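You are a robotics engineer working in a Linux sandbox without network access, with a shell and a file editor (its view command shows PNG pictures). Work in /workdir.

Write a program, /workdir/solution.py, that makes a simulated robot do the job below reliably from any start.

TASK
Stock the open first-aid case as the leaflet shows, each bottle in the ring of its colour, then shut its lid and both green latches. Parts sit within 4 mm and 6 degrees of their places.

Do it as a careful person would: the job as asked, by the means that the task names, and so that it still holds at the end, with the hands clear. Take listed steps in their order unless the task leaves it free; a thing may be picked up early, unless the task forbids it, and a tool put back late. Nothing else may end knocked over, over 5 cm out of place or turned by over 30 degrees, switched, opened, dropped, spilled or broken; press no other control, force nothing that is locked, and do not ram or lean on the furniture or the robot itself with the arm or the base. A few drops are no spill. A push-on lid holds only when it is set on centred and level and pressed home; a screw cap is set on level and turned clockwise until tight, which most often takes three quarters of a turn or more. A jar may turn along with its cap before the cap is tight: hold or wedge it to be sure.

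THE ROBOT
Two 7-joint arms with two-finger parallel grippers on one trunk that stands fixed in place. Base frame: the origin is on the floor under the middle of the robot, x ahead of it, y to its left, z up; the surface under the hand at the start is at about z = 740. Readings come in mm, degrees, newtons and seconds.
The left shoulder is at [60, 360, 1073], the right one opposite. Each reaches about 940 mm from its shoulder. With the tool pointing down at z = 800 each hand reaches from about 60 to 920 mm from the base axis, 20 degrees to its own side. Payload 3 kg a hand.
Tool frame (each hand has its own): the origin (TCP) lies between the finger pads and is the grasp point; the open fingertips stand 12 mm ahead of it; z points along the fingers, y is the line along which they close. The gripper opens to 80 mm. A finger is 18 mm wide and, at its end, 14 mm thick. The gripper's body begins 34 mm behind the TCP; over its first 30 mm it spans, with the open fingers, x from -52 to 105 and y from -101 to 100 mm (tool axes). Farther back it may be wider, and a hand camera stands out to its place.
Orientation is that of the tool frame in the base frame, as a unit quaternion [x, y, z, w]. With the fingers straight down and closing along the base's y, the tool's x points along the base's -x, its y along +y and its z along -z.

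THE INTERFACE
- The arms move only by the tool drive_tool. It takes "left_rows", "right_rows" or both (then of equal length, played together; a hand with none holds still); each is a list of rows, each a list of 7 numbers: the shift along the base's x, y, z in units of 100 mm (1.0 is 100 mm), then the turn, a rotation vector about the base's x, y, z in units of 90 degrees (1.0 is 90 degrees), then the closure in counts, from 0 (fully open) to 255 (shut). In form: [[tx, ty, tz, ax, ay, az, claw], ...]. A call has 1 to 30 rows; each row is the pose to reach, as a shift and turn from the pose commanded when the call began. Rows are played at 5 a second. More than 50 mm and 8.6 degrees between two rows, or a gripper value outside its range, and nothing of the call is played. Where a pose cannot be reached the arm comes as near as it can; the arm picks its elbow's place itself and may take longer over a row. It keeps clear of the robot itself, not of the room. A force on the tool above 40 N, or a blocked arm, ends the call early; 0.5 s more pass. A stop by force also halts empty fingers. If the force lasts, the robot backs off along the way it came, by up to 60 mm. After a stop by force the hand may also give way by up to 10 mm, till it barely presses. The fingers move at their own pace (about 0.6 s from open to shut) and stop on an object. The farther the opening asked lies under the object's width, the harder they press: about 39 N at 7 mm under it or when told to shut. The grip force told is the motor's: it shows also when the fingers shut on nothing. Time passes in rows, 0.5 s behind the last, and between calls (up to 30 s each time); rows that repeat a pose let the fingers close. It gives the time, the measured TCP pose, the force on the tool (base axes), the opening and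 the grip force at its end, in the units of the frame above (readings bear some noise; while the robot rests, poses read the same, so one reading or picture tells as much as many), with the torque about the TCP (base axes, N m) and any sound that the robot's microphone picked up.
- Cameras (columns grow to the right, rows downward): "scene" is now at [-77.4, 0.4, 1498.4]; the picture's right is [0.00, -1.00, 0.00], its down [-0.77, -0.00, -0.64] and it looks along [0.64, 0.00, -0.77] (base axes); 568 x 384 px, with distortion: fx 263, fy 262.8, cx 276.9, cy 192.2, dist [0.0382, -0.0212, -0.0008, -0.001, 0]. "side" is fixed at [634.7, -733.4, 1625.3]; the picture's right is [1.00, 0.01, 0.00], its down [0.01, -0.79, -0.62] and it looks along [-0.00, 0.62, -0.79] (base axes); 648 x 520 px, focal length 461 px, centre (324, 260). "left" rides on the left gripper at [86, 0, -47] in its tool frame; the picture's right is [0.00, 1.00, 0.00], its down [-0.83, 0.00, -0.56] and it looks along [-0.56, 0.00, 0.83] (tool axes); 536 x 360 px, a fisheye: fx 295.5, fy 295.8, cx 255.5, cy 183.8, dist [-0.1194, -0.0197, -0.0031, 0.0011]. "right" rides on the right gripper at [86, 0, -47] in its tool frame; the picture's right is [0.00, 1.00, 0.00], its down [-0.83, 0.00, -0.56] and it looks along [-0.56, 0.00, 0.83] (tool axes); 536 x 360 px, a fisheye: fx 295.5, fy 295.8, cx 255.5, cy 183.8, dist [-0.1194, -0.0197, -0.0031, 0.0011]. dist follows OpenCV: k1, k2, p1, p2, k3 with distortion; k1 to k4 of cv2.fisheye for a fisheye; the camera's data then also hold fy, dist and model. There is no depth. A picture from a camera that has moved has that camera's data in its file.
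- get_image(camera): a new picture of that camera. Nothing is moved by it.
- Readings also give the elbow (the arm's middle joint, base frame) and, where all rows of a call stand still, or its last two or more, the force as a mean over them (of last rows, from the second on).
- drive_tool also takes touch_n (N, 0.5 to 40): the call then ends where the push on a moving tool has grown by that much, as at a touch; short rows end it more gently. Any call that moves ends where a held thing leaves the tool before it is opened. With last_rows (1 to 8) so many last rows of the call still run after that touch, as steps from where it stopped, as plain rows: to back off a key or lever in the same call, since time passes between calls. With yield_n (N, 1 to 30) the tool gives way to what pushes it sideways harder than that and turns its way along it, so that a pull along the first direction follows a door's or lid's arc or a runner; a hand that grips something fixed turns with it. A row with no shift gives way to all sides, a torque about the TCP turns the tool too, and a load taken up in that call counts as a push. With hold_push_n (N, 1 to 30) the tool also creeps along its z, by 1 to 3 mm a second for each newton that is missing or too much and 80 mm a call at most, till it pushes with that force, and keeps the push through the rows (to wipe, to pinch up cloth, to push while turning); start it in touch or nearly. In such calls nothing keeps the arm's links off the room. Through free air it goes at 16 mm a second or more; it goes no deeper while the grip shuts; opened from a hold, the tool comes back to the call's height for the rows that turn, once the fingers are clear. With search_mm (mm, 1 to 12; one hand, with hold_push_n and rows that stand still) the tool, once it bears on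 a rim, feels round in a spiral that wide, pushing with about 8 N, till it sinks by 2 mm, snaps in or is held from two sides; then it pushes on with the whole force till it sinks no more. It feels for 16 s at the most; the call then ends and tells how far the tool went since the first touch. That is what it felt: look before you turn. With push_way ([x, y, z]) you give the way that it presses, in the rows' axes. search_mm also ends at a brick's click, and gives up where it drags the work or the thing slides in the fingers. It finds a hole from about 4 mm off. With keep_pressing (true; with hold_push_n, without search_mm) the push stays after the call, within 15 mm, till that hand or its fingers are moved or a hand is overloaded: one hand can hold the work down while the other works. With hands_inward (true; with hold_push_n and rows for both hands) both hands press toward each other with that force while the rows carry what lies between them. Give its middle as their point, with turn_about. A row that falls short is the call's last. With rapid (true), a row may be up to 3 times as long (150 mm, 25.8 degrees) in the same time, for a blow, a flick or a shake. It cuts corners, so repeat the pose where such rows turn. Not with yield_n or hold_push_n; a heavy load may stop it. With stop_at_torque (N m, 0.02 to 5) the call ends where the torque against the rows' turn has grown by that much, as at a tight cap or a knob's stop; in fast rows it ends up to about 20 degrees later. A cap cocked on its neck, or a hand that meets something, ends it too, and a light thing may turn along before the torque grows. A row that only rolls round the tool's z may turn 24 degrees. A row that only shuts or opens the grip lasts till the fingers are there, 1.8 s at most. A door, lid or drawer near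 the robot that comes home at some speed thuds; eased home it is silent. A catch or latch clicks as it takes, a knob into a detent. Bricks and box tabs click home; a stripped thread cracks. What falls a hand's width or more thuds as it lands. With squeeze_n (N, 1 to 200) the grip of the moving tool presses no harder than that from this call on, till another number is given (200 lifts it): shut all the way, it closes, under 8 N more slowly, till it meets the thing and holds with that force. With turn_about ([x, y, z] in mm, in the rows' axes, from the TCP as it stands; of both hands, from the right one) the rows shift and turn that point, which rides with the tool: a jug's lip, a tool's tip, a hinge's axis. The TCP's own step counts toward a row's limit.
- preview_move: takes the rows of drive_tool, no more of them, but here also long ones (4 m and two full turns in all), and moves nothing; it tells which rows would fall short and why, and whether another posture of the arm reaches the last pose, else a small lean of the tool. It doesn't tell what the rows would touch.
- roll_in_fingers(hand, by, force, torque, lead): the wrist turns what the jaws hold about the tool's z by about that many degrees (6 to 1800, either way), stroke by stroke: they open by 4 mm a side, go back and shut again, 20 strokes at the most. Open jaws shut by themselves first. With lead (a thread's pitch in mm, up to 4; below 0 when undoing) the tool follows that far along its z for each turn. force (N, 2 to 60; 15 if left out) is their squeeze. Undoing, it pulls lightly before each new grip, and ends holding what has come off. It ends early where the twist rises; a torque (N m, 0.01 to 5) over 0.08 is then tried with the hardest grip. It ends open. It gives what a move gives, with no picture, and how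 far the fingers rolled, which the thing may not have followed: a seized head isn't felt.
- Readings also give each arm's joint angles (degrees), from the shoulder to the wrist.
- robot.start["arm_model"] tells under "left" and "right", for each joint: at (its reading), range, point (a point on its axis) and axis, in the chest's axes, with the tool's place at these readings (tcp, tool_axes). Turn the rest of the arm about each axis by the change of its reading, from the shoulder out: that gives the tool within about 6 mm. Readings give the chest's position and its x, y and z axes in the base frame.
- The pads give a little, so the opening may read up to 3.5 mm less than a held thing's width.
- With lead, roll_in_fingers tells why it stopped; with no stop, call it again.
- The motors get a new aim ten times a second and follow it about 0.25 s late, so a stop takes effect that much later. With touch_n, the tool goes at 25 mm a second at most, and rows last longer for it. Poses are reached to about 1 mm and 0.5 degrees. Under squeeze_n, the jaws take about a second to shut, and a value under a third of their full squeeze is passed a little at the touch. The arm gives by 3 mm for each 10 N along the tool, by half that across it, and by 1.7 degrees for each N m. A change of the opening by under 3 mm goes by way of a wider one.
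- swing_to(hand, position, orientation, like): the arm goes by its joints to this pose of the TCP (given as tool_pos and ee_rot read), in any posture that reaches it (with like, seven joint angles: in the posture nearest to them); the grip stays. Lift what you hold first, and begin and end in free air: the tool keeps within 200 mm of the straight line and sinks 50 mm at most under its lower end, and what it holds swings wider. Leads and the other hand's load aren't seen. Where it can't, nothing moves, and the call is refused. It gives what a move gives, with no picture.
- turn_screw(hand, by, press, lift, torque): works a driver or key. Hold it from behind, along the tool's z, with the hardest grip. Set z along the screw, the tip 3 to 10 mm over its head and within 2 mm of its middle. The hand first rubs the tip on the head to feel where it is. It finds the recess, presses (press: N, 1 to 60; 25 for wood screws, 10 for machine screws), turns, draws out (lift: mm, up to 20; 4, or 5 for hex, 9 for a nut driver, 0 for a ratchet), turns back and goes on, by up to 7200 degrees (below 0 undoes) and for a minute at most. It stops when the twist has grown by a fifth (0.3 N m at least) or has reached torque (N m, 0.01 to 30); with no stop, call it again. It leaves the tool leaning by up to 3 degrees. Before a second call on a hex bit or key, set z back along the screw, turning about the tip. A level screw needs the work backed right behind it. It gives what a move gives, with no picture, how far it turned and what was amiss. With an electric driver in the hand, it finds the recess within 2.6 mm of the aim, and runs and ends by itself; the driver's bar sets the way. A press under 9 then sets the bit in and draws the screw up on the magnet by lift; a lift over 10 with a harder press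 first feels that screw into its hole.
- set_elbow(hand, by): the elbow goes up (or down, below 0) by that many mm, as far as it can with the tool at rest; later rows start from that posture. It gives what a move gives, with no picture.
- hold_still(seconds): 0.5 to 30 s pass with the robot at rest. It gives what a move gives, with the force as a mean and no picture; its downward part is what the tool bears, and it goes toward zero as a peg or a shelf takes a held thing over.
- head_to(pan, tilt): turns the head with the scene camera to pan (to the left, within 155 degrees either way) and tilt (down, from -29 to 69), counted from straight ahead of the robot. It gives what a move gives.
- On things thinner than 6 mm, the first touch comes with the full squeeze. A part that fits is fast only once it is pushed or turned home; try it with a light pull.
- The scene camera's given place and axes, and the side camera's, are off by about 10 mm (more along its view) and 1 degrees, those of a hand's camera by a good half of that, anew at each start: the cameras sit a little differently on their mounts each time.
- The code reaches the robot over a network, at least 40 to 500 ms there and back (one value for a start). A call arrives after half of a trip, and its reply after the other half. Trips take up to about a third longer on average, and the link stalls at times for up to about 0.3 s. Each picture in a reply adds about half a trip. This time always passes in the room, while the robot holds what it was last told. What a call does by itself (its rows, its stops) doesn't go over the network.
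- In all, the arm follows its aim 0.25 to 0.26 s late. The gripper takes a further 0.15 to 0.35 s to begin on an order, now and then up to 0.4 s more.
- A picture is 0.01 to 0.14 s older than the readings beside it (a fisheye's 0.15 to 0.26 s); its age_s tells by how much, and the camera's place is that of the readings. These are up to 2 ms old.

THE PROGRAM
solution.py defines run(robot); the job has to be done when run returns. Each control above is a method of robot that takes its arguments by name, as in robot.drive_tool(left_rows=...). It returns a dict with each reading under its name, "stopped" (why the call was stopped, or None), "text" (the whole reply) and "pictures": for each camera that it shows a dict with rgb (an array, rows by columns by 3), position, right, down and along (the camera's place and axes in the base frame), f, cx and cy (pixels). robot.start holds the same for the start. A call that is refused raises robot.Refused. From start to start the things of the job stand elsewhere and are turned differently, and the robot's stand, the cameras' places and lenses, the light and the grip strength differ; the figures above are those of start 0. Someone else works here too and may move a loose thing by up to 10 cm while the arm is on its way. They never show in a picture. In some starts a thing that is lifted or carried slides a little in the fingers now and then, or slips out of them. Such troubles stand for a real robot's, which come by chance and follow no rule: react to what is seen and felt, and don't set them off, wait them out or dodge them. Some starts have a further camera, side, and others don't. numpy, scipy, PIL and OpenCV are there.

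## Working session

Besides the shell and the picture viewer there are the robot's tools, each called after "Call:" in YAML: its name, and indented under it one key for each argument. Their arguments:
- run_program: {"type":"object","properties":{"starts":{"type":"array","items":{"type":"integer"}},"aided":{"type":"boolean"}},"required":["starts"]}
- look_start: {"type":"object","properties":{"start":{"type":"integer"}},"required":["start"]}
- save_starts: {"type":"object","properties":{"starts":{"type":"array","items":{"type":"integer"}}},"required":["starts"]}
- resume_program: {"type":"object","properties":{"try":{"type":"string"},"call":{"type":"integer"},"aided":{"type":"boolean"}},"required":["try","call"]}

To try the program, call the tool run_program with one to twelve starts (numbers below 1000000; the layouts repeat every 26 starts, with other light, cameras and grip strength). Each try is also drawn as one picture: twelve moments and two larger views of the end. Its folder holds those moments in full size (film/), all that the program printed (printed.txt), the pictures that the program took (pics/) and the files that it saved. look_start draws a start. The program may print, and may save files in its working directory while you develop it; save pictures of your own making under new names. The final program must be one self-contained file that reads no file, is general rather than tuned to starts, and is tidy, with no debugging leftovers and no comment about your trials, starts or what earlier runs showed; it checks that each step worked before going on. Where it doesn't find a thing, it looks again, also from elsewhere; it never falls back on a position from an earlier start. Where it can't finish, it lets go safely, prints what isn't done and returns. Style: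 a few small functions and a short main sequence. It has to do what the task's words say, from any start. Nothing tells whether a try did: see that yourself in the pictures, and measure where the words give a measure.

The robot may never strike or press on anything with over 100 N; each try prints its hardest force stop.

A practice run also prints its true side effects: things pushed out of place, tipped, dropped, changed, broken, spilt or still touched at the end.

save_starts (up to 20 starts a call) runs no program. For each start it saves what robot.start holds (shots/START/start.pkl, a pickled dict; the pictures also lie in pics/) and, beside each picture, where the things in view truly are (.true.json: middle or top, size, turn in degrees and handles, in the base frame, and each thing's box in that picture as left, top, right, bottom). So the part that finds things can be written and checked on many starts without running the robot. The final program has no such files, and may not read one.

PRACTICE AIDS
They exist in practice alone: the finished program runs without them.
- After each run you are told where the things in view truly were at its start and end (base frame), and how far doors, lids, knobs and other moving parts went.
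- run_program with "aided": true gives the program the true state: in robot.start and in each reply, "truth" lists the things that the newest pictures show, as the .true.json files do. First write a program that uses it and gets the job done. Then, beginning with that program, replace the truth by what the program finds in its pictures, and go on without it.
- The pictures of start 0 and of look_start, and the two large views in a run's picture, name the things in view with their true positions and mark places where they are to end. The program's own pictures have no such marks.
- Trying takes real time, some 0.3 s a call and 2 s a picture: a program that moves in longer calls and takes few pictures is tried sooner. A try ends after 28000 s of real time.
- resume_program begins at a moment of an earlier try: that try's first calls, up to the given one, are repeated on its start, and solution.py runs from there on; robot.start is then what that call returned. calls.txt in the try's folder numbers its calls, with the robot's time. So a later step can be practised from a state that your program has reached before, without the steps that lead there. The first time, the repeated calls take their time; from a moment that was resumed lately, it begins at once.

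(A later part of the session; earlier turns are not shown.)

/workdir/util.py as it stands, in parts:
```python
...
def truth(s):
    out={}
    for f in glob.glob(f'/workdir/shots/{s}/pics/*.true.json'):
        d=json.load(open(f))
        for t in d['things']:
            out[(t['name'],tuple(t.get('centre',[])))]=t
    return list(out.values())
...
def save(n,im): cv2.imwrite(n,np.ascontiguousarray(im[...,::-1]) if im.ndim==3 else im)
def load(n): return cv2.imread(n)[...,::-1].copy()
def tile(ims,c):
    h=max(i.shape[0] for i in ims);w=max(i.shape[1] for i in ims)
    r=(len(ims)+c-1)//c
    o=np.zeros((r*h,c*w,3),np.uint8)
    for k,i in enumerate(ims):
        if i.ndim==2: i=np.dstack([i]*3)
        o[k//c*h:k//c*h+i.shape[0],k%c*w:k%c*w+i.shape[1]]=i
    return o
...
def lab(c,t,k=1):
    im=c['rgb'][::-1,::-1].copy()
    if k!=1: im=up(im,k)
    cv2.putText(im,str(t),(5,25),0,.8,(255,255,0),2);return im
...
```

```bash
cd /workdir && ls && cat src/a_geometry.py src/c_kin.py
```

```text
base0.py
build0.sh
cal0.py
data
geo.py
kin.py
pics
runs
s7.pkl
shots
solution.py
src
start0
survey_x.py
t.py
util.py
v
x.py
"""Stocks the first-aid case as its leaflet shows, then shuts the lid and both latches.

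Lengths are in mm, angles in degrees and forces in N. A pose is a 4 x 4 matrix.
"""
from itertools import product

import cv2
import numpy as np
from numpy.linalg import inv, norm
from scipy.spatial import cKDTree
from scipy.spatial.transform import Rotation

TABLE = 740.0


class Trouble(Exception):
    """A step did not work."""


# ---------------------------------------------------------------- poses

def shift(x=0.0, y=0.0, z=0.0):
    pose = np.eye(4)
    pose[:3, 3] = x, y, z
    return pose


def turn(x=0.0, y=0.0, z=0.0):
    pose = np.eye(4)
    pose[:3, :3] = cv2.Rodrigues(np.radians([x, y, z]))[0]
    return pose


def moved(pose, points):
    return np.asarray(points, float) @ pose[:3, :3].T + pose[:3, 3]


def nudged(pose, step):
    """The pose shifted by step[:3] and turned on the spot by step[3:], both in the outer frame."""
    out = turn(*step[3:]) @ pose
    out[:3, 3] = pose[:3, 3] + step[:3]
    return out


def step_to(start, end):
    """The step that nudges one pose into another."""
    spin = Rotation.from_matrix(end[:3, :3] @ start[:3, :3].T).as_rotvec(degrees=True)
    return np.r_[end[:3, 3] - start[:3, 3], spin]


def yaw_of(pose):
    return np.degrees(np.arctan2(pose[1, 0], pose[0, 0]))


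def angle(a, b):
    return np.degrees(np.arccos(np.clip(np.dot(a, b) / norm(a) / norm(b), -1, 1)))


def unit(vectors):
    return vectors / (norm(vectors, axis=-1, keepdims=True) + 1e-12)


def downward(yaw=0.0, pitch=0.0):
    """Fingers down, with the hand camera looking toward yaw and the fingers pitched that way."""
    return turn(z=yaw) @ turn(y=180 - pitch)


# ---------------------------------------------------------------- the arms' geometry

LINKS = [(0, 0, 0), (0, 0, -90), (0, 316, 90), (82.5, 0, 90), (-82.5, 384, -90), (0, 0, 90), (88, 0, 90)]
LINK_POSES = [turn(x=twist) @ shift(length, 0, offset) for length, offset, twist in LINKS]
FLANGE_TO_TOOL = shift(z=207) @ turn(z=180)


def joint_pose(index, radians):
    """The poses of a link in the frame of the one before, for an array of joint angles."""
    spin = np.tile(np.eye(4), (len(radians), 1, 1))
    spin[:, 0, 0] = spin[:, 1, 1] = np.cos(radians)
    spin[:, 1, 0], spin[:, 0, 1] = np.sin(radians), -np.sin(radians)
    return LINK_POSES[index] @ spin


class Chain:
    """Forward and inverse kinematics of one arm. A posture is seven angles as the robot reads them."""

    def __init__(self, start, side):
        model = start["arm_model"][side]
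        mirror = 1 if side == "right" else -1
        self.signs = np.array([mirror, 1, mirror, -1, mirror, -1, mirror])
        self.zeros = np.array([0, 0, 0, 0, 0, 180, 0])
        self.shoulder = np.add(start["chest position"], model["point"][0]).round()
        self.low, self.high = np.array(model["range"]).T

    def frames(self, postures):
        """The poses of the seven links and the tool, for each posture."""
        radians = np.radians(np.atleast_2d(postures) * self.signs + self.zeros)
        poses = [shift(*self.shoulder)]
        for index in range(7):
            poses.append(poses[-1] @ joint_pose(index, radians[:, index]))
        return np.stack(poses[1:] + [poses[-1] @ FLANGE_TO_TOOL], axis=1)

    def tool(self, posture):
        return self.frames(posture)[0, -1]

    def slack(self, postures):
        """How far the joint nearest to its end is from it."""
        return np.minimum(postures - self.low, self.high - postures).min(axis=-1)

    def postures(self, pose):
        """Postures that reach a tool pose, sampled along the last joint."""
        roll = np.radians(np.tile(np.arange(self.low[6], self.high[6], 4.0), 2) * self.signs[6])
        wrist = pose @ inv(FLANGE_TO_TOOL) @ inv(joint_pose(6, roll))
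        back = (inv(wrist) @ np.r_[self.shoulder, 1])[:, :3]
        upper, fore = np.hypot(316, 82.5), np.hypot(384, 82.5)
        with np.errstate(invalid="ignore"):
            bend = np.arccos(((back ** 2).sum(1) - upper ** 2 - fore ** 2) / (2 * upper * fore))
            elbow = -bend - np.arctan2(82.5, 316) - np.arctan2(82.5, 384)
            across = 82.5 - 82.5 * np.cos(elbow) - 316 * np.sin(elbow)
            along = 82.5 * np.sin(elbow) - 316 * np.cos(elbow) - 384
            twist = np.arcsin(back[:, 2] / across)
        twist[len(twist) // 2:] = np.pi - twist[len(twist) // 2:]
        nod = np.arctan2(along, across * np.cos(twist)) - np.arctan2(back[:, 1], back[:, 0])
        lower = joint_pose(3, elbow) @ joint_pose(4, twist) @ joint_pose(5, nod)
        top = wrist[:, :3, :3] @ lower[:, :3, :3].transpose(0, 2, 1)
        first = np.c_[np.arctan2(top[:, 1, 2], top[:, 0, 2]), np.arccos(np.clip(top[:, 2, 2], -1, 1)),
                      np.arctan2(top[:, 2, 1], -top[:, 2, 0]), elbow, twist, nod, roll]
        second = first * [1, -1, 1, 1, 1, 1, 1] + [np.pi, 0, np.pi, 0, 0, 0, 0]
        found = (np.degrees(np.r_[first, second]) - self.zeros) * self.signs
        found = (found[np.isfinite(found).all(1)] - self.low) % 360 + self.low
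        return found[self.slack(found) > 3]

    def follow(self, posture, goal):
        """The postures that the arm passes when the tool is driven straight to a pose, or None."""
        start = self.tool(posture)
        whole = step_to(start, goal)
        count = int(max(norm(whole[:3]) / 12, norm(whole[3:]) / 4)) + 1
        path = [np.array(posture, float)]
        for share in np.arange(1, count + 1) / count:
            posture, aim = path[-1], nudged(start, whole * share)
            for _ in range(8):
                frames = self.frames(posture)[0]
                miss = step_to(frames[-1], aim)
                if norm(miss) < 0.3:
                    break
                axes = frames[:7, :3, 2] * self.signs[:, None]
                levers = np.cross(axes, frames[-1, :3, 3] - frames[:7, :3, 3]) / 1000
                change = np.linalg.pinv(np.c_[levers, axes].T) @ np.r_[np.degrees(miss[:3] / 1000), miss[3:]]
                posture = posture + change / max(1, abs(change).max() / 8)
            if norm(miss) > 0.5 or self.slack(posture) < 1.5:
                return None
            path.append(posture)
```

```bash
cd /workdir && cat src/d_arm.py && cat survey_x.py
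```

```text
# ---------------------------------------------------------------- moving an arm

CAMERA = shift(85.8, 0, -47.25) @ turn(y=-34.21) @ turn(z=90)
LINK_BALLS = np.array([                       # link, centre, radius; for the right arm
    (2, 0, 0, -200, 62), (2, 0, 0, -90, 62), (3, 0, 0, 55, 64), (3, 0, 0, -55, 64), (3, -82, 90, 0, 62),
    (4, 0, 0, -235, 58), (4, 0, 25, -180, 56), (4, 0, 70, -135, 46), (4, 0, 88, -88, 42),
    (4, 0, 85, -42, 48), (4, 0, 72, 0, 56), (5, 0, 0, -17, 53), (5, 0, 0, 17, 53), (5, 45, 0, 0, 52),
    (5, 88, 38, 0, 52), (6, 0, 0, 15, 48), (6, 0, 0, 70, 54)], float)
HAND_BOXES = np.array([                       # x, y and z ranges in the tool frame
    (-20, 20, -102, 102, -62, -34), (-26, 26, -104, 104, -118, -62), (-34, 34, -90, 90, -148, -108),
    (-52, -20, -17, 17, -82, -43), (20, 80, -6, 6, -100, -66)], float)
CAMERA_BOX = np.array((74, 112, -14, 14, -84, -47), float)
FINGER_BOXES = np.array([(-9, 9, 0, 14.5, -7, 12), (-10, 10, 4, 21, -17, -7), (-11, 11, 4, 26.5, -34, -17)])
AMPLE = 12.0


def box_distance(boxes, points):
    """The least distance between any of the boxes and any of the points; negative inside."""
    if not len(boxes):
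        return np.inf
    low, high = boxes[:, 0::2], boxes[:, 1::2]
    points = points[((points > low.min(0) - 25) & (points < high.max(0) + 25)).all(1)][:, None]
    if not len(points):
        return np.inf
    beyond = np.maximum(low - points, points - high)
    return (norm(np.maximum(beyond, 0), axis=2) + np.minimum(beyond.max(2), 0)).min()


def finger_boxes(opening):
    one = FINGER_BOXES + np.array([0, 0, 1, 1, 0, 0]) * opening / 2
    return np.r_[one, one[:, [0, 1, 3, 2, 4, 5]] * [1, 1, -1, -1, 1, 1]]


class Space:
    """The obstacles around one arm as points. Room is a clearance, scaled down for the coarser parts."""

    def __init__(self, arm, points, opening=80.0, load=()):
        self.arm, self.points, self.tree = arm, points, cKDTree(points)
        self.fingers = finger_boxes(opening)
        self.load = np.reshape(load, (-1, 3))
        self.body = np.r_[HAND_BOXES, [CAMERA_BOX + np.repeat(arm.mount[:3, 3] - CAMERA[:3, 3], 2)]]
        self.others, self.other_radii = arm.other.balls(arm.other.posture, hand=True)

    def hand_room(self, pose):
        near = self.points[self.tree.query_ball_point(moved(pose, (10, 0, -60)), 155)]
        near = moved(inv(pose), near)
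        room = min(box_distance(self.fingers, near) * 2, box_distance(self.body, near), AMPLE)
        up = pose[2, :3]
        for boxes, scale in ((self.fingers, 4), (self.body, 1.5)):
            lowest = np.minimum(boxes[:, 0::2] * up, boxes[:, 1::2] * up).sum(1).min() + pose[2, 3]
            room = min(room, (lowest - TABLE) * scale)
        if len(self.load):
            room = min(room, self.tree.query(moved(pose, self.load), distance_upper_bound=40)[0].min() / 2 - 4)
        return room

    def link_room(self, postures):
        centres, radii = self.arm.balls(postures, hand=True)
        links = len(LINK_BALLS)
        gaps = self.tree.query(centres[:, :links], distance_upper_bound=130)[0]
        gaps = (np.minimum(gaps, centres[:, :links, 2] - TABLE) - radii[:links]).min(1)
        apart = norm(centres[:, :, None] - self.others[0], axis=3) - radii[:, None] - self.other_radii
        return np.minimum(np.minimum(gaps - 4, apart.min((1, 2)) - 15) / 3, AMPLE)

    def room(self, postures, enough=0.0):
        """The least room along a path; the search ends early once it is under enough."""
        room = self.link_room(postures).min()
        for pose in self.arm.chain.frames(postures)[:, -1]:
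            if room < enough:
                break
            room = min(room, self.hand_room(pose))
        return room


class Arm:
    """One arm with its gripper and camera."""

    def __init__(self, robot, side):
        self.robot, self.side, self.other = robot, side, None
        self.chain = Chain(robot.start, side)
        self.mirror = self.chain.signs[0]
        self.mount = CAMERA
        self.claw = 0.0
        self.sounds = []
        self.read(robot.start)

    def read(self, reply):
        self.posture = np.array(reply[self.side + "_joint angles"], float)
        self.pose = shift(*reply[self.side + "_tool_pos"])
        self.pose[:3, :3] = Rotation.from_quat(reply[self.side + "_ee_rot"]).as_matrix()
        self.force = np.array(reply[self.side + "_ft_force"], float)
        self.torque = np.array(reply[self.side + "_ft_torque"], float) * 1000
        self.width = reply[self.side + "_gripper_width"]

    def note(self, reply):
        """Takes over a reply's readings and tells why the call was stopped, if it was."""
        self.read(reply)
        self.other.read(reply)
        self.text = reply["text"]
        return reply["stopped"]

    def balls(self, postures, hand=False):
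        """Spheres that cover the arm: their centres for each posture, and their radii."""
        balls = LINK_BALLS.copy()
        balls[balls[:, 0] == 4, 2] *= self.mirror
        if hand:
            balls = np.r_[balls, [(7, 0, 62, -70, 62), (7, 0, -62, -70, 62), (7, 0, 0, -40, 68), (7, 90, 0, -62, 36)]]
        frames = self.chain.frames(postures)[:, balls[:, 0].astype(int)]
        return np.einsum("nbij,bj->nbi", frames[..., :3, :3], balls[:, 1:4]) + frames[..., :3, 3], balls[:, 4]

    def awkwardness(self, postures):
        """Grows with a low elbow, a folded wrist, a stretched arm and joints near their ends."""
        postures = np.atleast_2d(postures)
        first, _, third, elbow, twist, nod, _ = postures.T
        return ((abs(first) + abs(third)) / 60 + abs(twist) / 45 + np.maximum(20 - self.chain.slack(postures), 0) / 4
                + np.maximum(50 - elbow, 0) / 6 + np.maximum(nod - 125, 0) / 5)

    def drive(self, *goals, pace=30.0, rest=0, **options):
        """Moves the tool in straight lines through poses, by pace mm a row. Tells why it stopped early."""
        poses, last = [], self.pose
        for goal in goals:
            step = step_to(last, goal)
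            count = int(max(norm(step[:3]) / pace, norm(step[3:]) / min(7, pace * 0.6))) + 1
            poses += [nudged(last, step * share) for share in np.arange(1, count + 1) / count]
            last = goal
        poses, origin = poses + [last] * rest, self.pose
        for first in range(0, len(poses), 30):
            batch = poses[first:first + 30]
            rows = [(step_to(origin, pose) / ([100] * 3 + [90] * 3)).tolist() + [self.claw] for pose in batch]
            stopped = self.note(self.robot.drive_tool(**{self.side + "_rows": rows}, **options))
            if stopped:
                return stopped
            origin = batch[-1]
        return None

    def settle(self, goal, within=0.35):
        """Trims the tool's pose until it reads right."""
        for _ in range(4):
            miss = step_to(self.pose, goal)
            if (norm(miss[:3] * [1, 1, 0.5]) < within and norm(miss[3:]) < within) or self.drive(goal, pace=8, rest=1):
                break

    def jaws(self, opening, **options):
        self.claw = float(np.clip(255 * (1 - opening / 80), 0, 255))
        self.drive(rest=3, **options)

    def rest(self, seconds=0.5):
        self.note(self.robot.hold_still(seconds=seconds))

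    def swing(self, posture):
        pose = self.chain.tool(posture)
        try:
            stopped = self.note(self.robot.swing_to(
                hand=self.side, position=pose[:3, 3].tolist(), like=posture.tolist(),
                orientation=Rotation.from_matrix(pose[:3, :3]).as_quat().tolist()))
        except self.robot.Refused as refusal:
            raise Trouble(f"a swing was refused: {refusal}") from None
        if stopped:
            raise Trouble(f"a swing was stopped: {stopped}")

    def looking(self, target, yaw, dip, distance):
        """The tool pose from which the camera looks at a point, toward yaw and down by dip."""
        pose = downward(yaw, 55.8 - dip)
        pose[:3, 3] = target - moved(pose @ self.mount, (0, 0, distance))
        return pose


import pickle
def run(robot):
    L,R=Arm(robot,'left'),Arm(robot,'right');L.other,R.other=R,L;pics=[]
    case=np.array([t for t in robot.start['truth'] if 'case' in t['name']][0]['centre'])
    def go(A,T):
        Q=A.chain.postures(T)
        if not len(Q): print('none',T[:3,3]);return False
        q=Q[np.argmin(A.awkwardness(Q)+abs(Q-A.posture).max(1)/100)];q0=A.posture;n=int(abs(q-q0).max()/120)+1
        try:
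            for k in range(1,n+1): A.swing(q0+(q-q0)*k/n)
        except Trouble as e: print(e);return False
        return True
    def shot(A,tag):
        A.rest();c=robot.get_image(camera=A.side)['pictures'][A.side];c.update(tag=tag,side=A.side,tool=A.pose,q=A.posture);pics.append(c)
    for A in (L,R): A.drive(shift(z=1180-A.pose[2,3])@A.pose)
    park=lambda A:go(A,shift(330,-400*A.mirror,1230)@downward(0))
    park(L);park(R)
    for n in ("scene",):
        c=robot.get_image(camera=n)['pictures'][n];c.update(tag=n,side=n,q=[L.posture,R.posture]);pics.append(c)
    for A in (R,L):
        m=A.mirror
        for x,y,yaw,dip in ((450,-360,0,85),(800,-360,0,68),(830,-70,20,57),(640,-400,-80,75)):
            if go(A,A.looking(np.array([x,y*m,TABLE]),yaw*m,dip,410/np.sin(np.radians(dip)))): shot(A,'table')
        for yaw,dip in ((-70,80),(0,62),(45,90),(90,62),(170,78)):
            if go(A,A.looking(case,yaw*m,dip,385/np.sin(np.radians(dip)))): shot(A,'case')
        park(A)
    pickle.dump(pics,open('pics.pkl','wb'))
```

```bash
cd /workdir && cat util.py base0.py cal0.py geo.py
```

```text
import json,glob,os,pickle,numpy as np,cv2
def truth(s):
    out={}
    for f in glob.glob(f'/workdir/shots/{s}/pics/*.true.json'):
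        d=json.load(open(f))
        for t in d['things']:
            out[(t['name'],tuple(t.get('centre',[])))]=t
    return list(out.values())
def start(s): return pickle.load(open(f'/workdir/shots/{s}/start.pkl','rb'))
def save(n,im): cv2.imwrite(n,np.ascontiguousarray(im[...,::-1]) if im.ndim==3 else im)
def load(n): return cv2.imread(n)[...,::-1].copy()
def tile(ims,c):
    h=max(i.shape[0] for i in ims);w=max(i.shape[1] for i in ims)
    r=(len(ims)+c-1)//c
    o=np.zeros((r*h,c*w,3),np.uint8)
    for k,i in enumerate(ims):
        if i.ndim==2: i=np.dstack([i]*3)
        o[k//c*h:k//c*h+i.shape[0],k%c*w:k%c*w+i.shape[1]]=i
    return o
def up(im,k): return cv2.resize(im,None,fx=k,fy=k,interpolation=cv2.INTER_CUBIC)
def lab(c,t,k=1):
    im=c['rgb'][::-1,::-1].copy()
    if k!=1: im=up(im,k)
    cv2.putText(im,str(t),(5,25),0,.8,(255,255,0),2);return im
def ortho(c,proj,T,plane,val,r1,r2,k=5,grid=10,gain=None,title=''):
    """rectified view on a plane of the frame T=(R,t); plane 'z': axes x,y; 'y': x,z; 'x': y,z"""
    a=np.arange(r1[0],r1[1],1/k);b=np.arange(r2[1],r2[0],-1/k);A,B=np.meshgrid(a,b);V=np.full_like(A,val)
    Q=np.dstack({'z':(A,B,V),'y':(A,V,B),'x':(V,A,B)}[plane])@T[0].T+T[1]
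    cs=c if isinstance(c,list) else [c];acc=[]
    for c in cs:
        u=proj(c,Q).astype(np.float32);acc.append(cv2.remap(c['rgb'],u[...,0],u[...,1],cv2.INTER_CUBIC).astype(np.float32))
    im=np.mean(acc,0);lo,hi=np.percentile(im,[.5,99.7]);im=np.clip((im-lo*.8)*250/(hi-lo*.8+1),0,255).astype(np.uint8)
    ov=im.copy()
    xs=range(int(np.ceil(r1[0]/grid))*grid,int(r1[1]),grid);ys=range(int(np.ceil(r2[0]/grid))*grid,int(r2[1]),grid)
    for v in xs: x=int(round((v-r1[0])*k));ov[:,x:x+1]=(255,0,0)
    for v in ys: y=int(round((r2[1]-v)*k));ov[y:y+1]=(255,0,0)
    im=cv2.addWeighted(im,.75,ov,.25,0);st=1 if grid*k>=40 else 2
    for v in xs[::st]: cv2.putText(im,str(v),(int((v-r1[0])*k)+1,12),0,.4,(255,255,0),1)
    for v in ys[::st]: cv2.putText(im,str(v),(1,int((r2[1]-v)*k)-2),0,.4,(255,255,0),1)
    cv2.putText(im,title,(30,30),0,.6,(0,255,255),2)
    return im
import numpy as np, cv2, pickle
from scipy.spatial.transform import Rotation as Rot
CAM_P=np.array([85.8,0,-47.25]); _a=np.arctan2(0.5622,0.827)
CAM_R=np.array([[0,1,0],[-np.cos(_a),0,-np.sin(_a)],[-np.sin(_a),0,np.cos(_a)]]).T
def axes(c): return np.array([c['right'],c['down'],c['along']],float)
def project(c,P):
    q=(np.asarray(P,float)-c['position'])@axes(c).T
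    x,y,z=q[...,0],q[...,1],q[...,2]
    if c.get('model')=='fisheye':
        r=np.hypot(x,y)+1e-9; t=np.arctan2(r,z); k=c['dist']; t=np.minimum(t,1.35)
        d=t*(1+k[0]*t**2+k[1]*t**4+k[2]*t**6+k[3]*t**8); u=x/r*d; v=y/r*d
    else:
        u=x/z; v=y/z
        if c.get('dist') is not None:
            k1,k2,p1,p2,k3=c['dist']; r2=u*u+v*v; s=1+k1*r2+k2*r2**2+k3*r2**3
            u,v=u*s+2*p1*u*v+p2*(r2+2*u*u), v*s+p1*(r2+2*v*v)+2*p2*u*v
    return np.stack([c['f']*u+c['cx'],c.get('fy',c['f'])*v+c['cy']],-1)
def ray(c,px):
    px=np.asarray(px,float).reshape(-1,1,2)
    K=np.array([[c['f'],0,c['cx']],[0,c.get('fy',c['f']),c['cy']],[0,0,1]])
    if c.get('model')=='fisheye': n=cv2.fisheye.undistortPoints(px,K,np.array(c['dist'],float))
    else: n=cv2.undistortPoints(px,K,np.array(c['dist'],float) if c.get('dist') is not None else None)
    d=np.c_[n.reshape(-1,2),np.ones(len(n))]@axes(c)
    return d/np.linalg.norm(d,axis=1,keepdims=True)
def onz(c,px,z):
    d=ray(c,px); p=np.array(c['position']); return p+d*((z-p[2])/d[:,2])[:,None]
def tri(obs):
    A=np.zeros((3,3));b=np.zeros(3)
    for c,px in obs:
        d=ray(c,px)[0];M=np.eye(3)-np.outer(d,d);A+=M;b+=M@np.array(c['position'])
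    return np.linalg.solve(A,b)
def Rz(a): return Rot.from_euler('z',a,degrees=True).as_matrix()
def Ry(a): return Rot.from_euler('y',a,degrees=True).as_matrix()
def Rx(a): return Rot.from_euler('x',a,degrees=True).as_matrix()
DOWN=np.diag([-1.,1,-1])
def down(yaw=0,pitch=0): return Rz(yaw)@Ry(-pitch)@DOWN
class Arm:
    def __init__(s,robot,side):
        s.r=robot;s.side=side;s.read(robot.start);s.cp=s.p.copy();s.cR=s.R.copy();s.g=0
    def read(s,o):
        s.o=o;s.p=np.array(o[s.side+'_tool_pos'],float);s.R=Rot.from_quat(o[s.side+'_ee_rot']).as_matrix()
        s.f=np.array(o[s.side+'_ft_force']);s.w=o[s.side+'_gripper_width'];s.q=o[s.side+'_joint angles']
    def go(s,p=None,R=None,g=None,step=40,dang=8,hold=0,**kw):
        p=s.cp if p is None else np.array(p,float);R=s.cR if R is None else R
        if g is not None:s.g=g
        while True:
            d=p-s.cp;rv=Rot.from_matrix(R@s.cR.T).as_rotvec(degrees=True)
            n=max(1,int(np.ceil(max(np.linalg.norm(d)/step,np.linalg.norm(rv)/dang))))
            m=min(n,30-hold)
            rows=[[*(d*k/n/100),*(rv*k/n/90),s.g] for k in range(1,m+1)]
            rows+=[rows[-1]]*hold
            o=s.r.drive_tool(**{s.side+'_rows':[[float(v) for v in r] for r in rows]},**kw);s.read(o)
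            if o['stopped']:
                print('STOP',o['stopped']);s.cp=s.p.copy();s.cR=s.R.copy();return o
            s.cp=s.cp+d*m/n;s.cR=Rot.from_rotvec(rv*m/n,degrees=True).as_matrix()@s.cR
            if m==n:return o
    def camgo(s,target,dist,yaw,elev):
        R=down(yaw,90-elev-np.degrees(_a)); al=R@CAM_R[:,2]
        return s.go(np.array(target)-al*dist-R@CAM_P,R)
from base0 import *;from util import *
from scipy.optimize import least_squares
def feats(c):
    g=cv2.cvtColor(c['rgb'],cv2.COLOR_RGB2GRAY)
    m=np.zeros_like(g);cv2.circle(m,(255,184),235,255,-1);m[255:]=0
    k,d=cv2.SIFT_create(contrastThreshold=0.015,enable_precise_upscale=True).detectAndCompute(g,m)
    px=np.array([a.pt for a in k]);sz=np.array([a.size for a in k]);ok=sz<12
    return (ray(c,px)@axes(c).T)[ok],d[ok],px[ok]
def fix(c,x):
    A=axes(c);c=dict(c);c['position']=np.array(c['position'])+x[:3]@A
    B=Rot.from_rotvec(x[3:6],degrees=True).as_matrix().T@A
    c['right'],c['down'],c['along']=B;return c
def matches(P):
    F=[feats(c) for c in P];M=[]
    for i in range(len(P)):
        for j in range(i):
            m=cv2.BFMatcher().knnMatch(F[i][1],F[j][1],k=2)
            for a,b in m:
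                if a.distance<.7*b.distance: M.append([i,j,*F[i][0][a.queryIdx],*F[j][0][a.trainIdx]])
    return np.array(M)
def resid(x,P,M,full=False):
    Q=[fix(c,x) for c in P];A=np.array([axes(c) for c in Q]);p=np.array([c['position'] for c in Q])
    i=M[:,0].astype(int);j=M[:,1].astype(int)
    a=np.einsum('nk,nkl->nl',M[:,2:5],A[i]);b=np.einsum('nk,nkl->nl',M[:,5:8],A[j])
    n=np.cross(a,b);s=np.linalg.norm(n,axis=1);d=p[j]-p[i]
    ta=(np.cross(d,b)*n).sum(1)/s**2;tb=(np.cross(d,a)*n).sum(1)/s**2
    e=(d*n).sum(1)/s
    if full:return e,p[i]+a*ta[:,None],s,ta,tb
    return e
def calib(P,M=None,verbose=True):
    if M is None:M=matches(P)
    x=np.zeros(6)
    for th in (25,6,2,1.5):
        e,X,s,ta,tb=resid(x,P,M,True);ok=(abs(e)<th)&(s>.15)&(ta>60)&(tb>60)&(ta<700)&(tb<700)
        w=300/np.hypot(ta,tb)[ok]*1.4
        r=least_squares(lambda x:resid(x,P,M[ok])*w,x,loss='cauchy',f_scale=th/4);x=r.x
    if verbose:print(np.round(x,2),ok.sum(),len(M),np.median(abs(r.fun)).round(2),np.percentile(X[ok,2],[5,15,30,50]).round(1))
    return x
if __name__=='__main__':
    P=pickle.load(open('runs/006_start7/pics.pkl','rb'))
    out=[]
    for h in ('left','right'):
        Q=[c for c in P if c['side']==h]
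        x=calib(Q);calib(Q[::2]);calib(Q[1::2]);calib(Q[:8]);calib(Q[8:16])
        out+=[fix(c,x) for c in Q]
        D=np.array([np.array(c['position'])-(axes(c).T@CAM_R.T)@CAM_P-c['p'] for c in Q]);print(D.mean(0),D.std(0))
        D=np.array([c['R'].T@d for c,d in zip(Q,D)]);print(D.mean(0),D.std(0))
    pickle.dump(out,open('s7.pkl','wb'))
from cal0 import *
np.set_printoptions(suppress=True,precision=2,linewidth=200)
def box(x0,x1,y0,y1,z0,z1): return ('b',min(x0,x1),min(y0,y1),z0,max(x0,x1),max(y0,y1),z1)
def tube(x,y,r,z0,z1,ri=0): return ('t',x,y,r,ri,z0,z1)
def cast(prims,o,d):
    best=np.full(len(d),np.inf);d=np.where(abs(d)<1e-9,1e-9,d)
    for p in prims:
        if p[0]=='b':
            a=(np.array(p[1:4])-o)/d;b=(np.array(p[4:7])-o)/d
            t0=np.minimum(a,b).max(1);t1=np.maximum(a,b).min(1)
        else:
            _,x,y,r,ri,z0,z1=p;q=o[:2]-[x,y];A=(d[:,:2]**2).sum(1);m=-(d[:,:2]@q)/A;h=q@q-A*m*m
            a=(z0-o[2])/d[:,2];b=(z1-o[2])/d[:,2];w=np.sqrt(np.maximum(r*r-h,0)/A);wi=np.sqrt(np.maximum(ri*ri-h,0)/A)
            t0=np.maximum(np.minimum(a,b),m-w);t1=np.minimum(np.maximum(a,b),m+w)
            t0=np.where(abs(t0-m)<wi,m+wi,t0)
        best=np.where((t1-t0>.05)&(t0>0)&(t0<best),t0,best)
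    return best
def edges(prims,eye,ns):
    P=[];T=[]
    for p,n in zip(prims,ns):
        if p[0]=='b':
            lo=np.array(p[1:4]);hi=np.array(p[4:7])
            for k in range(3):
                if n[k]<1: continue
                s=(np.arange(n[k])+.5)/n[k]
                for a in (0,1):
                    for b in (0,1):
                        u=np.zeros((n[k],3));u[:,k]=s;u[:,(k+1)%3]=a;u[:,(k+2)%3]=b
                        P.append(lo+u*(hi-lo));T.append(np.tile(np.eye(3)[k],(n[k],1)))
        else:
            _,x,y,r,ri,z0,z1=p;a=np.arange(n[0])*2*np.pi/n[0];c,s=np.cos(a),np.sin(a)
            for rr in [r]+([ri] if ri else []):
                for z in (z0,z1):
                    P.append(np.c_[x+rr*c,y+rr*s,z+0*c]);T.append(np.c_[-s,c,0*c])
            b=np.arctan2(eye[1]-y,eye[0]-x);w=np.arccos(min(1,r/np.hypot(eye[0]-x,eye[1]-y)));z=z0+(z1-z0)*(np.arange(n[2])+.5)/max(1,n[2])
            for g in (b-w,b+w):
                P.append(np.c_[x+r*np.cos(g)+0*z,y+r*np.sin(g)+0*z,z]);T.append(np.c_[0*z,0*z,1+0*z])
    return np.vstack(P),np.vstack(T)
def counts(prims,vert=False):
    return [[int((p[4+k]-p[1+k])/4) if (k<2 or vert) else 0 for k in range(3)] if p[0]=='b' else [24,0,int((p[6]-p[5])/4)] for p in prims]
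def shapefit(views,fn,par,fixed=(),reach=(5,4,3,2,2,1.5,1.5),vert=False,show=None):
    keys=[k for k in par if k not in fixed];par=dict(par);ns=counts(fn(**par),vert)
    def geo(c,par):
        R=Rz(par['yaw']);t=np.array([par['X'],par['Y'],740.]);eye=(np.array(c['position'])-t)@R
        pr=fn(**par);P,T=edges(pr,eye,ns);return pr,eye,P,T,project(c,P@R.T+t),project(c,(P+T*.1)@R.T+t)
    for rc in reach:
        Js=[];es=[];ws=[];ims=[]
        for c in views:
            pr,eye,P,T,u,u2=geo(c,par);d=P-eye;L=np.linalg.norm(d,axis=1)
            ok=(cast(pr,eye,d/L[:,None])>L-.3)&(np.hypot(u[:,0]-255,u[:,1]-184)<245)&(u[:,1]>6)&(u[:,1]<353)&((u[:,1]<262)|(abs(u[:,0]-255)<110))
            tg=(u2-u)[ok];tg/=np.linalg.norm(tg,axis=1,keepdims=True);n=tg[:,::-1]*[1,-1];u=u[ok]
            if not len(u): continue
            s=np.arange(-rc-.5,rc+.51,.25);im=c['rgb'].astype(np.float32)
            pf=sum(cv2.remap(im,(u[:,None]+n[:,None]*s[:,None]+tg[:,None]*k).astype(np.float32),None,cv2.INTER_CUBIC) for k in (-1.5,-.5,.5,1.5))/4
            g=np.linalg.norm(pf[:,4:]-pf[:,:-4],axis=2);s=s[2:-2]
            pk=(g[:,1:-1]>=g[:,2:])&(g[:,1:-1]>g[:,:-2]);sc=g[:,1:-1]*pk*np.exp(-(s[1:-1]/rc)**2*2);i=sc.argmax(1)
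            e=s[1:-1][i];w=np.clip(sc.max(1)/15,0,1)**2
            J=np.stack([((geo(c,dict(par,**{k:par[k]+.01}))[4][ok]-u)*n).sum(1)/.01 for k in keys],1)
            Js.append(J);es.append(e);ws.append(w)
            if show and rc==reach[-1]:
                k=3;v=up(c['rgb'],k);v=np.clip(v*1.4,0,255).astype(np.uint8)
                for q in u: cv2.circle(v,tuple(np.round((q+.5)*k-.5).astype(int)),1,(255,0,0),-1)
                lo=np.maximum(u.min(0)*k-20,0).astype(int);hi=(u.max(0)*k+20).astype(int);ims.append(v[lo[1]:hi[1],lo[0]:hi[0]][::-1,::-1])
        J=np.vstack(Js);e=np.hstack(es);w=np.hstack(ws);x=np.zeros(len(keys))
        for _ in range(8):
            W=w/(1+((e-J@x)/(rc/3))**2);H=J.T@(J*W[:,None])+np.eye(len(keys))*.3;x=np.linalg.solve(H,J.T@(W*e))
        for k,v in zip(keys,x):par[k]+=v
    sd=np.sqrt(np.diag(np.linalg.inv(H)))
    print(', '.join(f'{k}={par[k]:.2f}({s:.1f})' for k,s in zip(keys,sd)),'med',np.median(abs(e[w>.5])))
    if show: save(show,tile(ims[:6],3))
    return par
```

View /workdir/start0/pics/000_scene.png

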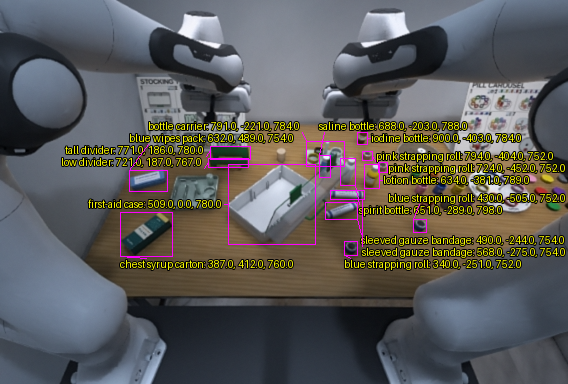

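```bash
cd /workdir && ls v | head -100; ls runs | head -50; python -c "
from util import *
for t in truth(0): print({k:v for k,v in t.items() if k not in ('box',)})
P=pickle.load(open('data/3.pkl','rb'))
print([(c['tag'],c['side']) for c in P]); print(P[1].keys())
save('v/t.png',tile([P[0]['rgb']]+[lab(c,i) for i,c in enumerate(P) if i][:11],3))
"
```

```text
a.png
b.png
002_start1
004_start0
005_start4
006_start7
007_start7
008_start0
009_start1
009_start10
009_start11
009_start12
009_start2
009_start3
009_start4
009_start5
009_start6
009_start7
009_start8
009_start9
010_start13
010_start14
010_start15
010_start16
010_start17
010_start18
010_start19
010_start20
010_start21
010_start22
010_start23
010_start24
011_start25
011_start26
{'name': 'first-aid case', 'centre': [509.0, 0.0, 780.0], 'size': [277.0, 182.0, 80.0], 'yaw': 138.0, 'tilt': 0, 'foot_top_z': [740.0, 820.0]}
{'name': 'low divider', 'centre': [721.0, 187.0, 767.0], 'size': [158.0, 3.0, 42.0], 'yaw': -92.0, 'tilt': 0, 'foot_top_z': [746.0, 788.0]}
{'name': 'tall divider', 'centre': [771.0, 186.0, 780.0], 'size': [158.0, 3.0, 68.0], 'yaw': -92.0, 'tilt': 0, 'foot_top_z': [746.0, 814.0]}
{'name': 'chest syrup carton', 'centre': [387.0, 412.0, 760.0], 'size': [52.0, 142.0, 40.0], 'yaw': 52.0, 'tilt': 0, 'foot_top_z': [740.0, 780.0]}
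{'name': 'blue wipes pack', 'centre': [632.0, 489.0, 754.0], 'size': [52.0, 122.0, 29.0], 'yaw': -157.0, 'tilt': 0, 'foot_top_z': [740.0, 769.0]}
{'name': 'spirit bottle', 'centre': [651.0, -289.0, 798.0], 'size': [43.0, 43.0, 116.0], 'yaw': 60.0, 'tilt': 0, 'foot_top_z': [740.0, 856.0]}
{'name': 'lotion bottle', 'centre': [634.0, -381.0, 789.0], 'size': [43.0, 43.0, 98.0], 'yaw': -168.0, 'tilt': 0, 'foot_top_z': [740.0, 838.0]}
{'name': 'saline bottle', 'centre': [688.0, -203.0, 788.0], 'size': [33.0, 33.0, 96.0], 'yaw': 80.0, 'tilt': 0, 'foot_top_z': [740.0, 836.0]}
{'name': 'iodine bottle', 'centre': [900.0, -403.0, 784.0], 'size': [33.0, 33.0, 88.0], 'yaw': -116.0, 'tilt': 0, 'foot_top_z': [740.0, 828.0]}
{'name': 'bottle carrier', 'centre': [791.0, -221.0, 784.0], 'size': [94.0, 158.0, 88.0], 'yaw': 178.0, 'tilt': 0, 'foot_top_z': [740.0, 828.0]}
{'name': 'sleeved gauze bandage', 'centre': [490.0, -244.0, 754.0], 'size': [28.0, 28.0, 122.0], 'yaw': -157.0, 'tilt': 90, 'foot_top_z': [739.0, 769.0]}
{'name': 'sleeved gauze bandage', 'centre': [568.0, -275.0, 754.0], 'size': [28.0, 28.0, 122.0], 'yaw': 176.0, 'tilt': 90, 'foot_top_z': [739.0, 769.0]}
{'name': 'pink strapping roll', 'centre': [794.0, -404.0, 752.0], 'size': [36.0, 36.0, 25.0], 'yaw': -74.0, 'tilt': 0, 'foot_top_z': [740.0, 765.0]}
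{'name': 'pink strapping roll', 'centre': [724.0, -452.0, 752.0], 'size': [36.0, 36.0, 25.0], 'yaw': -52.0, 'tilt': 0, 'foot_top_z': [740.0, 765.0]}
{'name': 'blue strapping roll', 'centre': [430.0, -505.0, 752.0], 'size': [36.0, 36.0, 25.0], 'yaw': 118.0, 'tilt': 0, 'foot_top_z': [740.0, 765.0]}
{'name': 'blue strapping roll', 'centre': [340.0, -251.0, 752.0], 'size': [36.0, 36.0, 25.0], 'yaw': 149.0, 'tilt': 0, 'foot_top_z': [740.0, 765.0]}
[('scene', 'scene'), ('table', 'right'), ('table', 'right'), ('table', 'right'), ('table', 'right'), ('case', 'right'), ('case', 'right'), ('case', 'right'), ('case', 'right'), ('case', 'right'), ('table', 'left'), ('table', 'left'), ('table', 'left'), ('table', 'left'), ('case', 'left'), ('case', 'left'), ('case', 'left'), ('case', 'left'), ('case', 'left')]
dict_keys(['position', 'right', 'down', 'along', 'f', 'cx', 'cy', 'fy', 'dist', 'model', 'age_s', 'rgb', 'tag', 'side', 'tool', 'q'])
```

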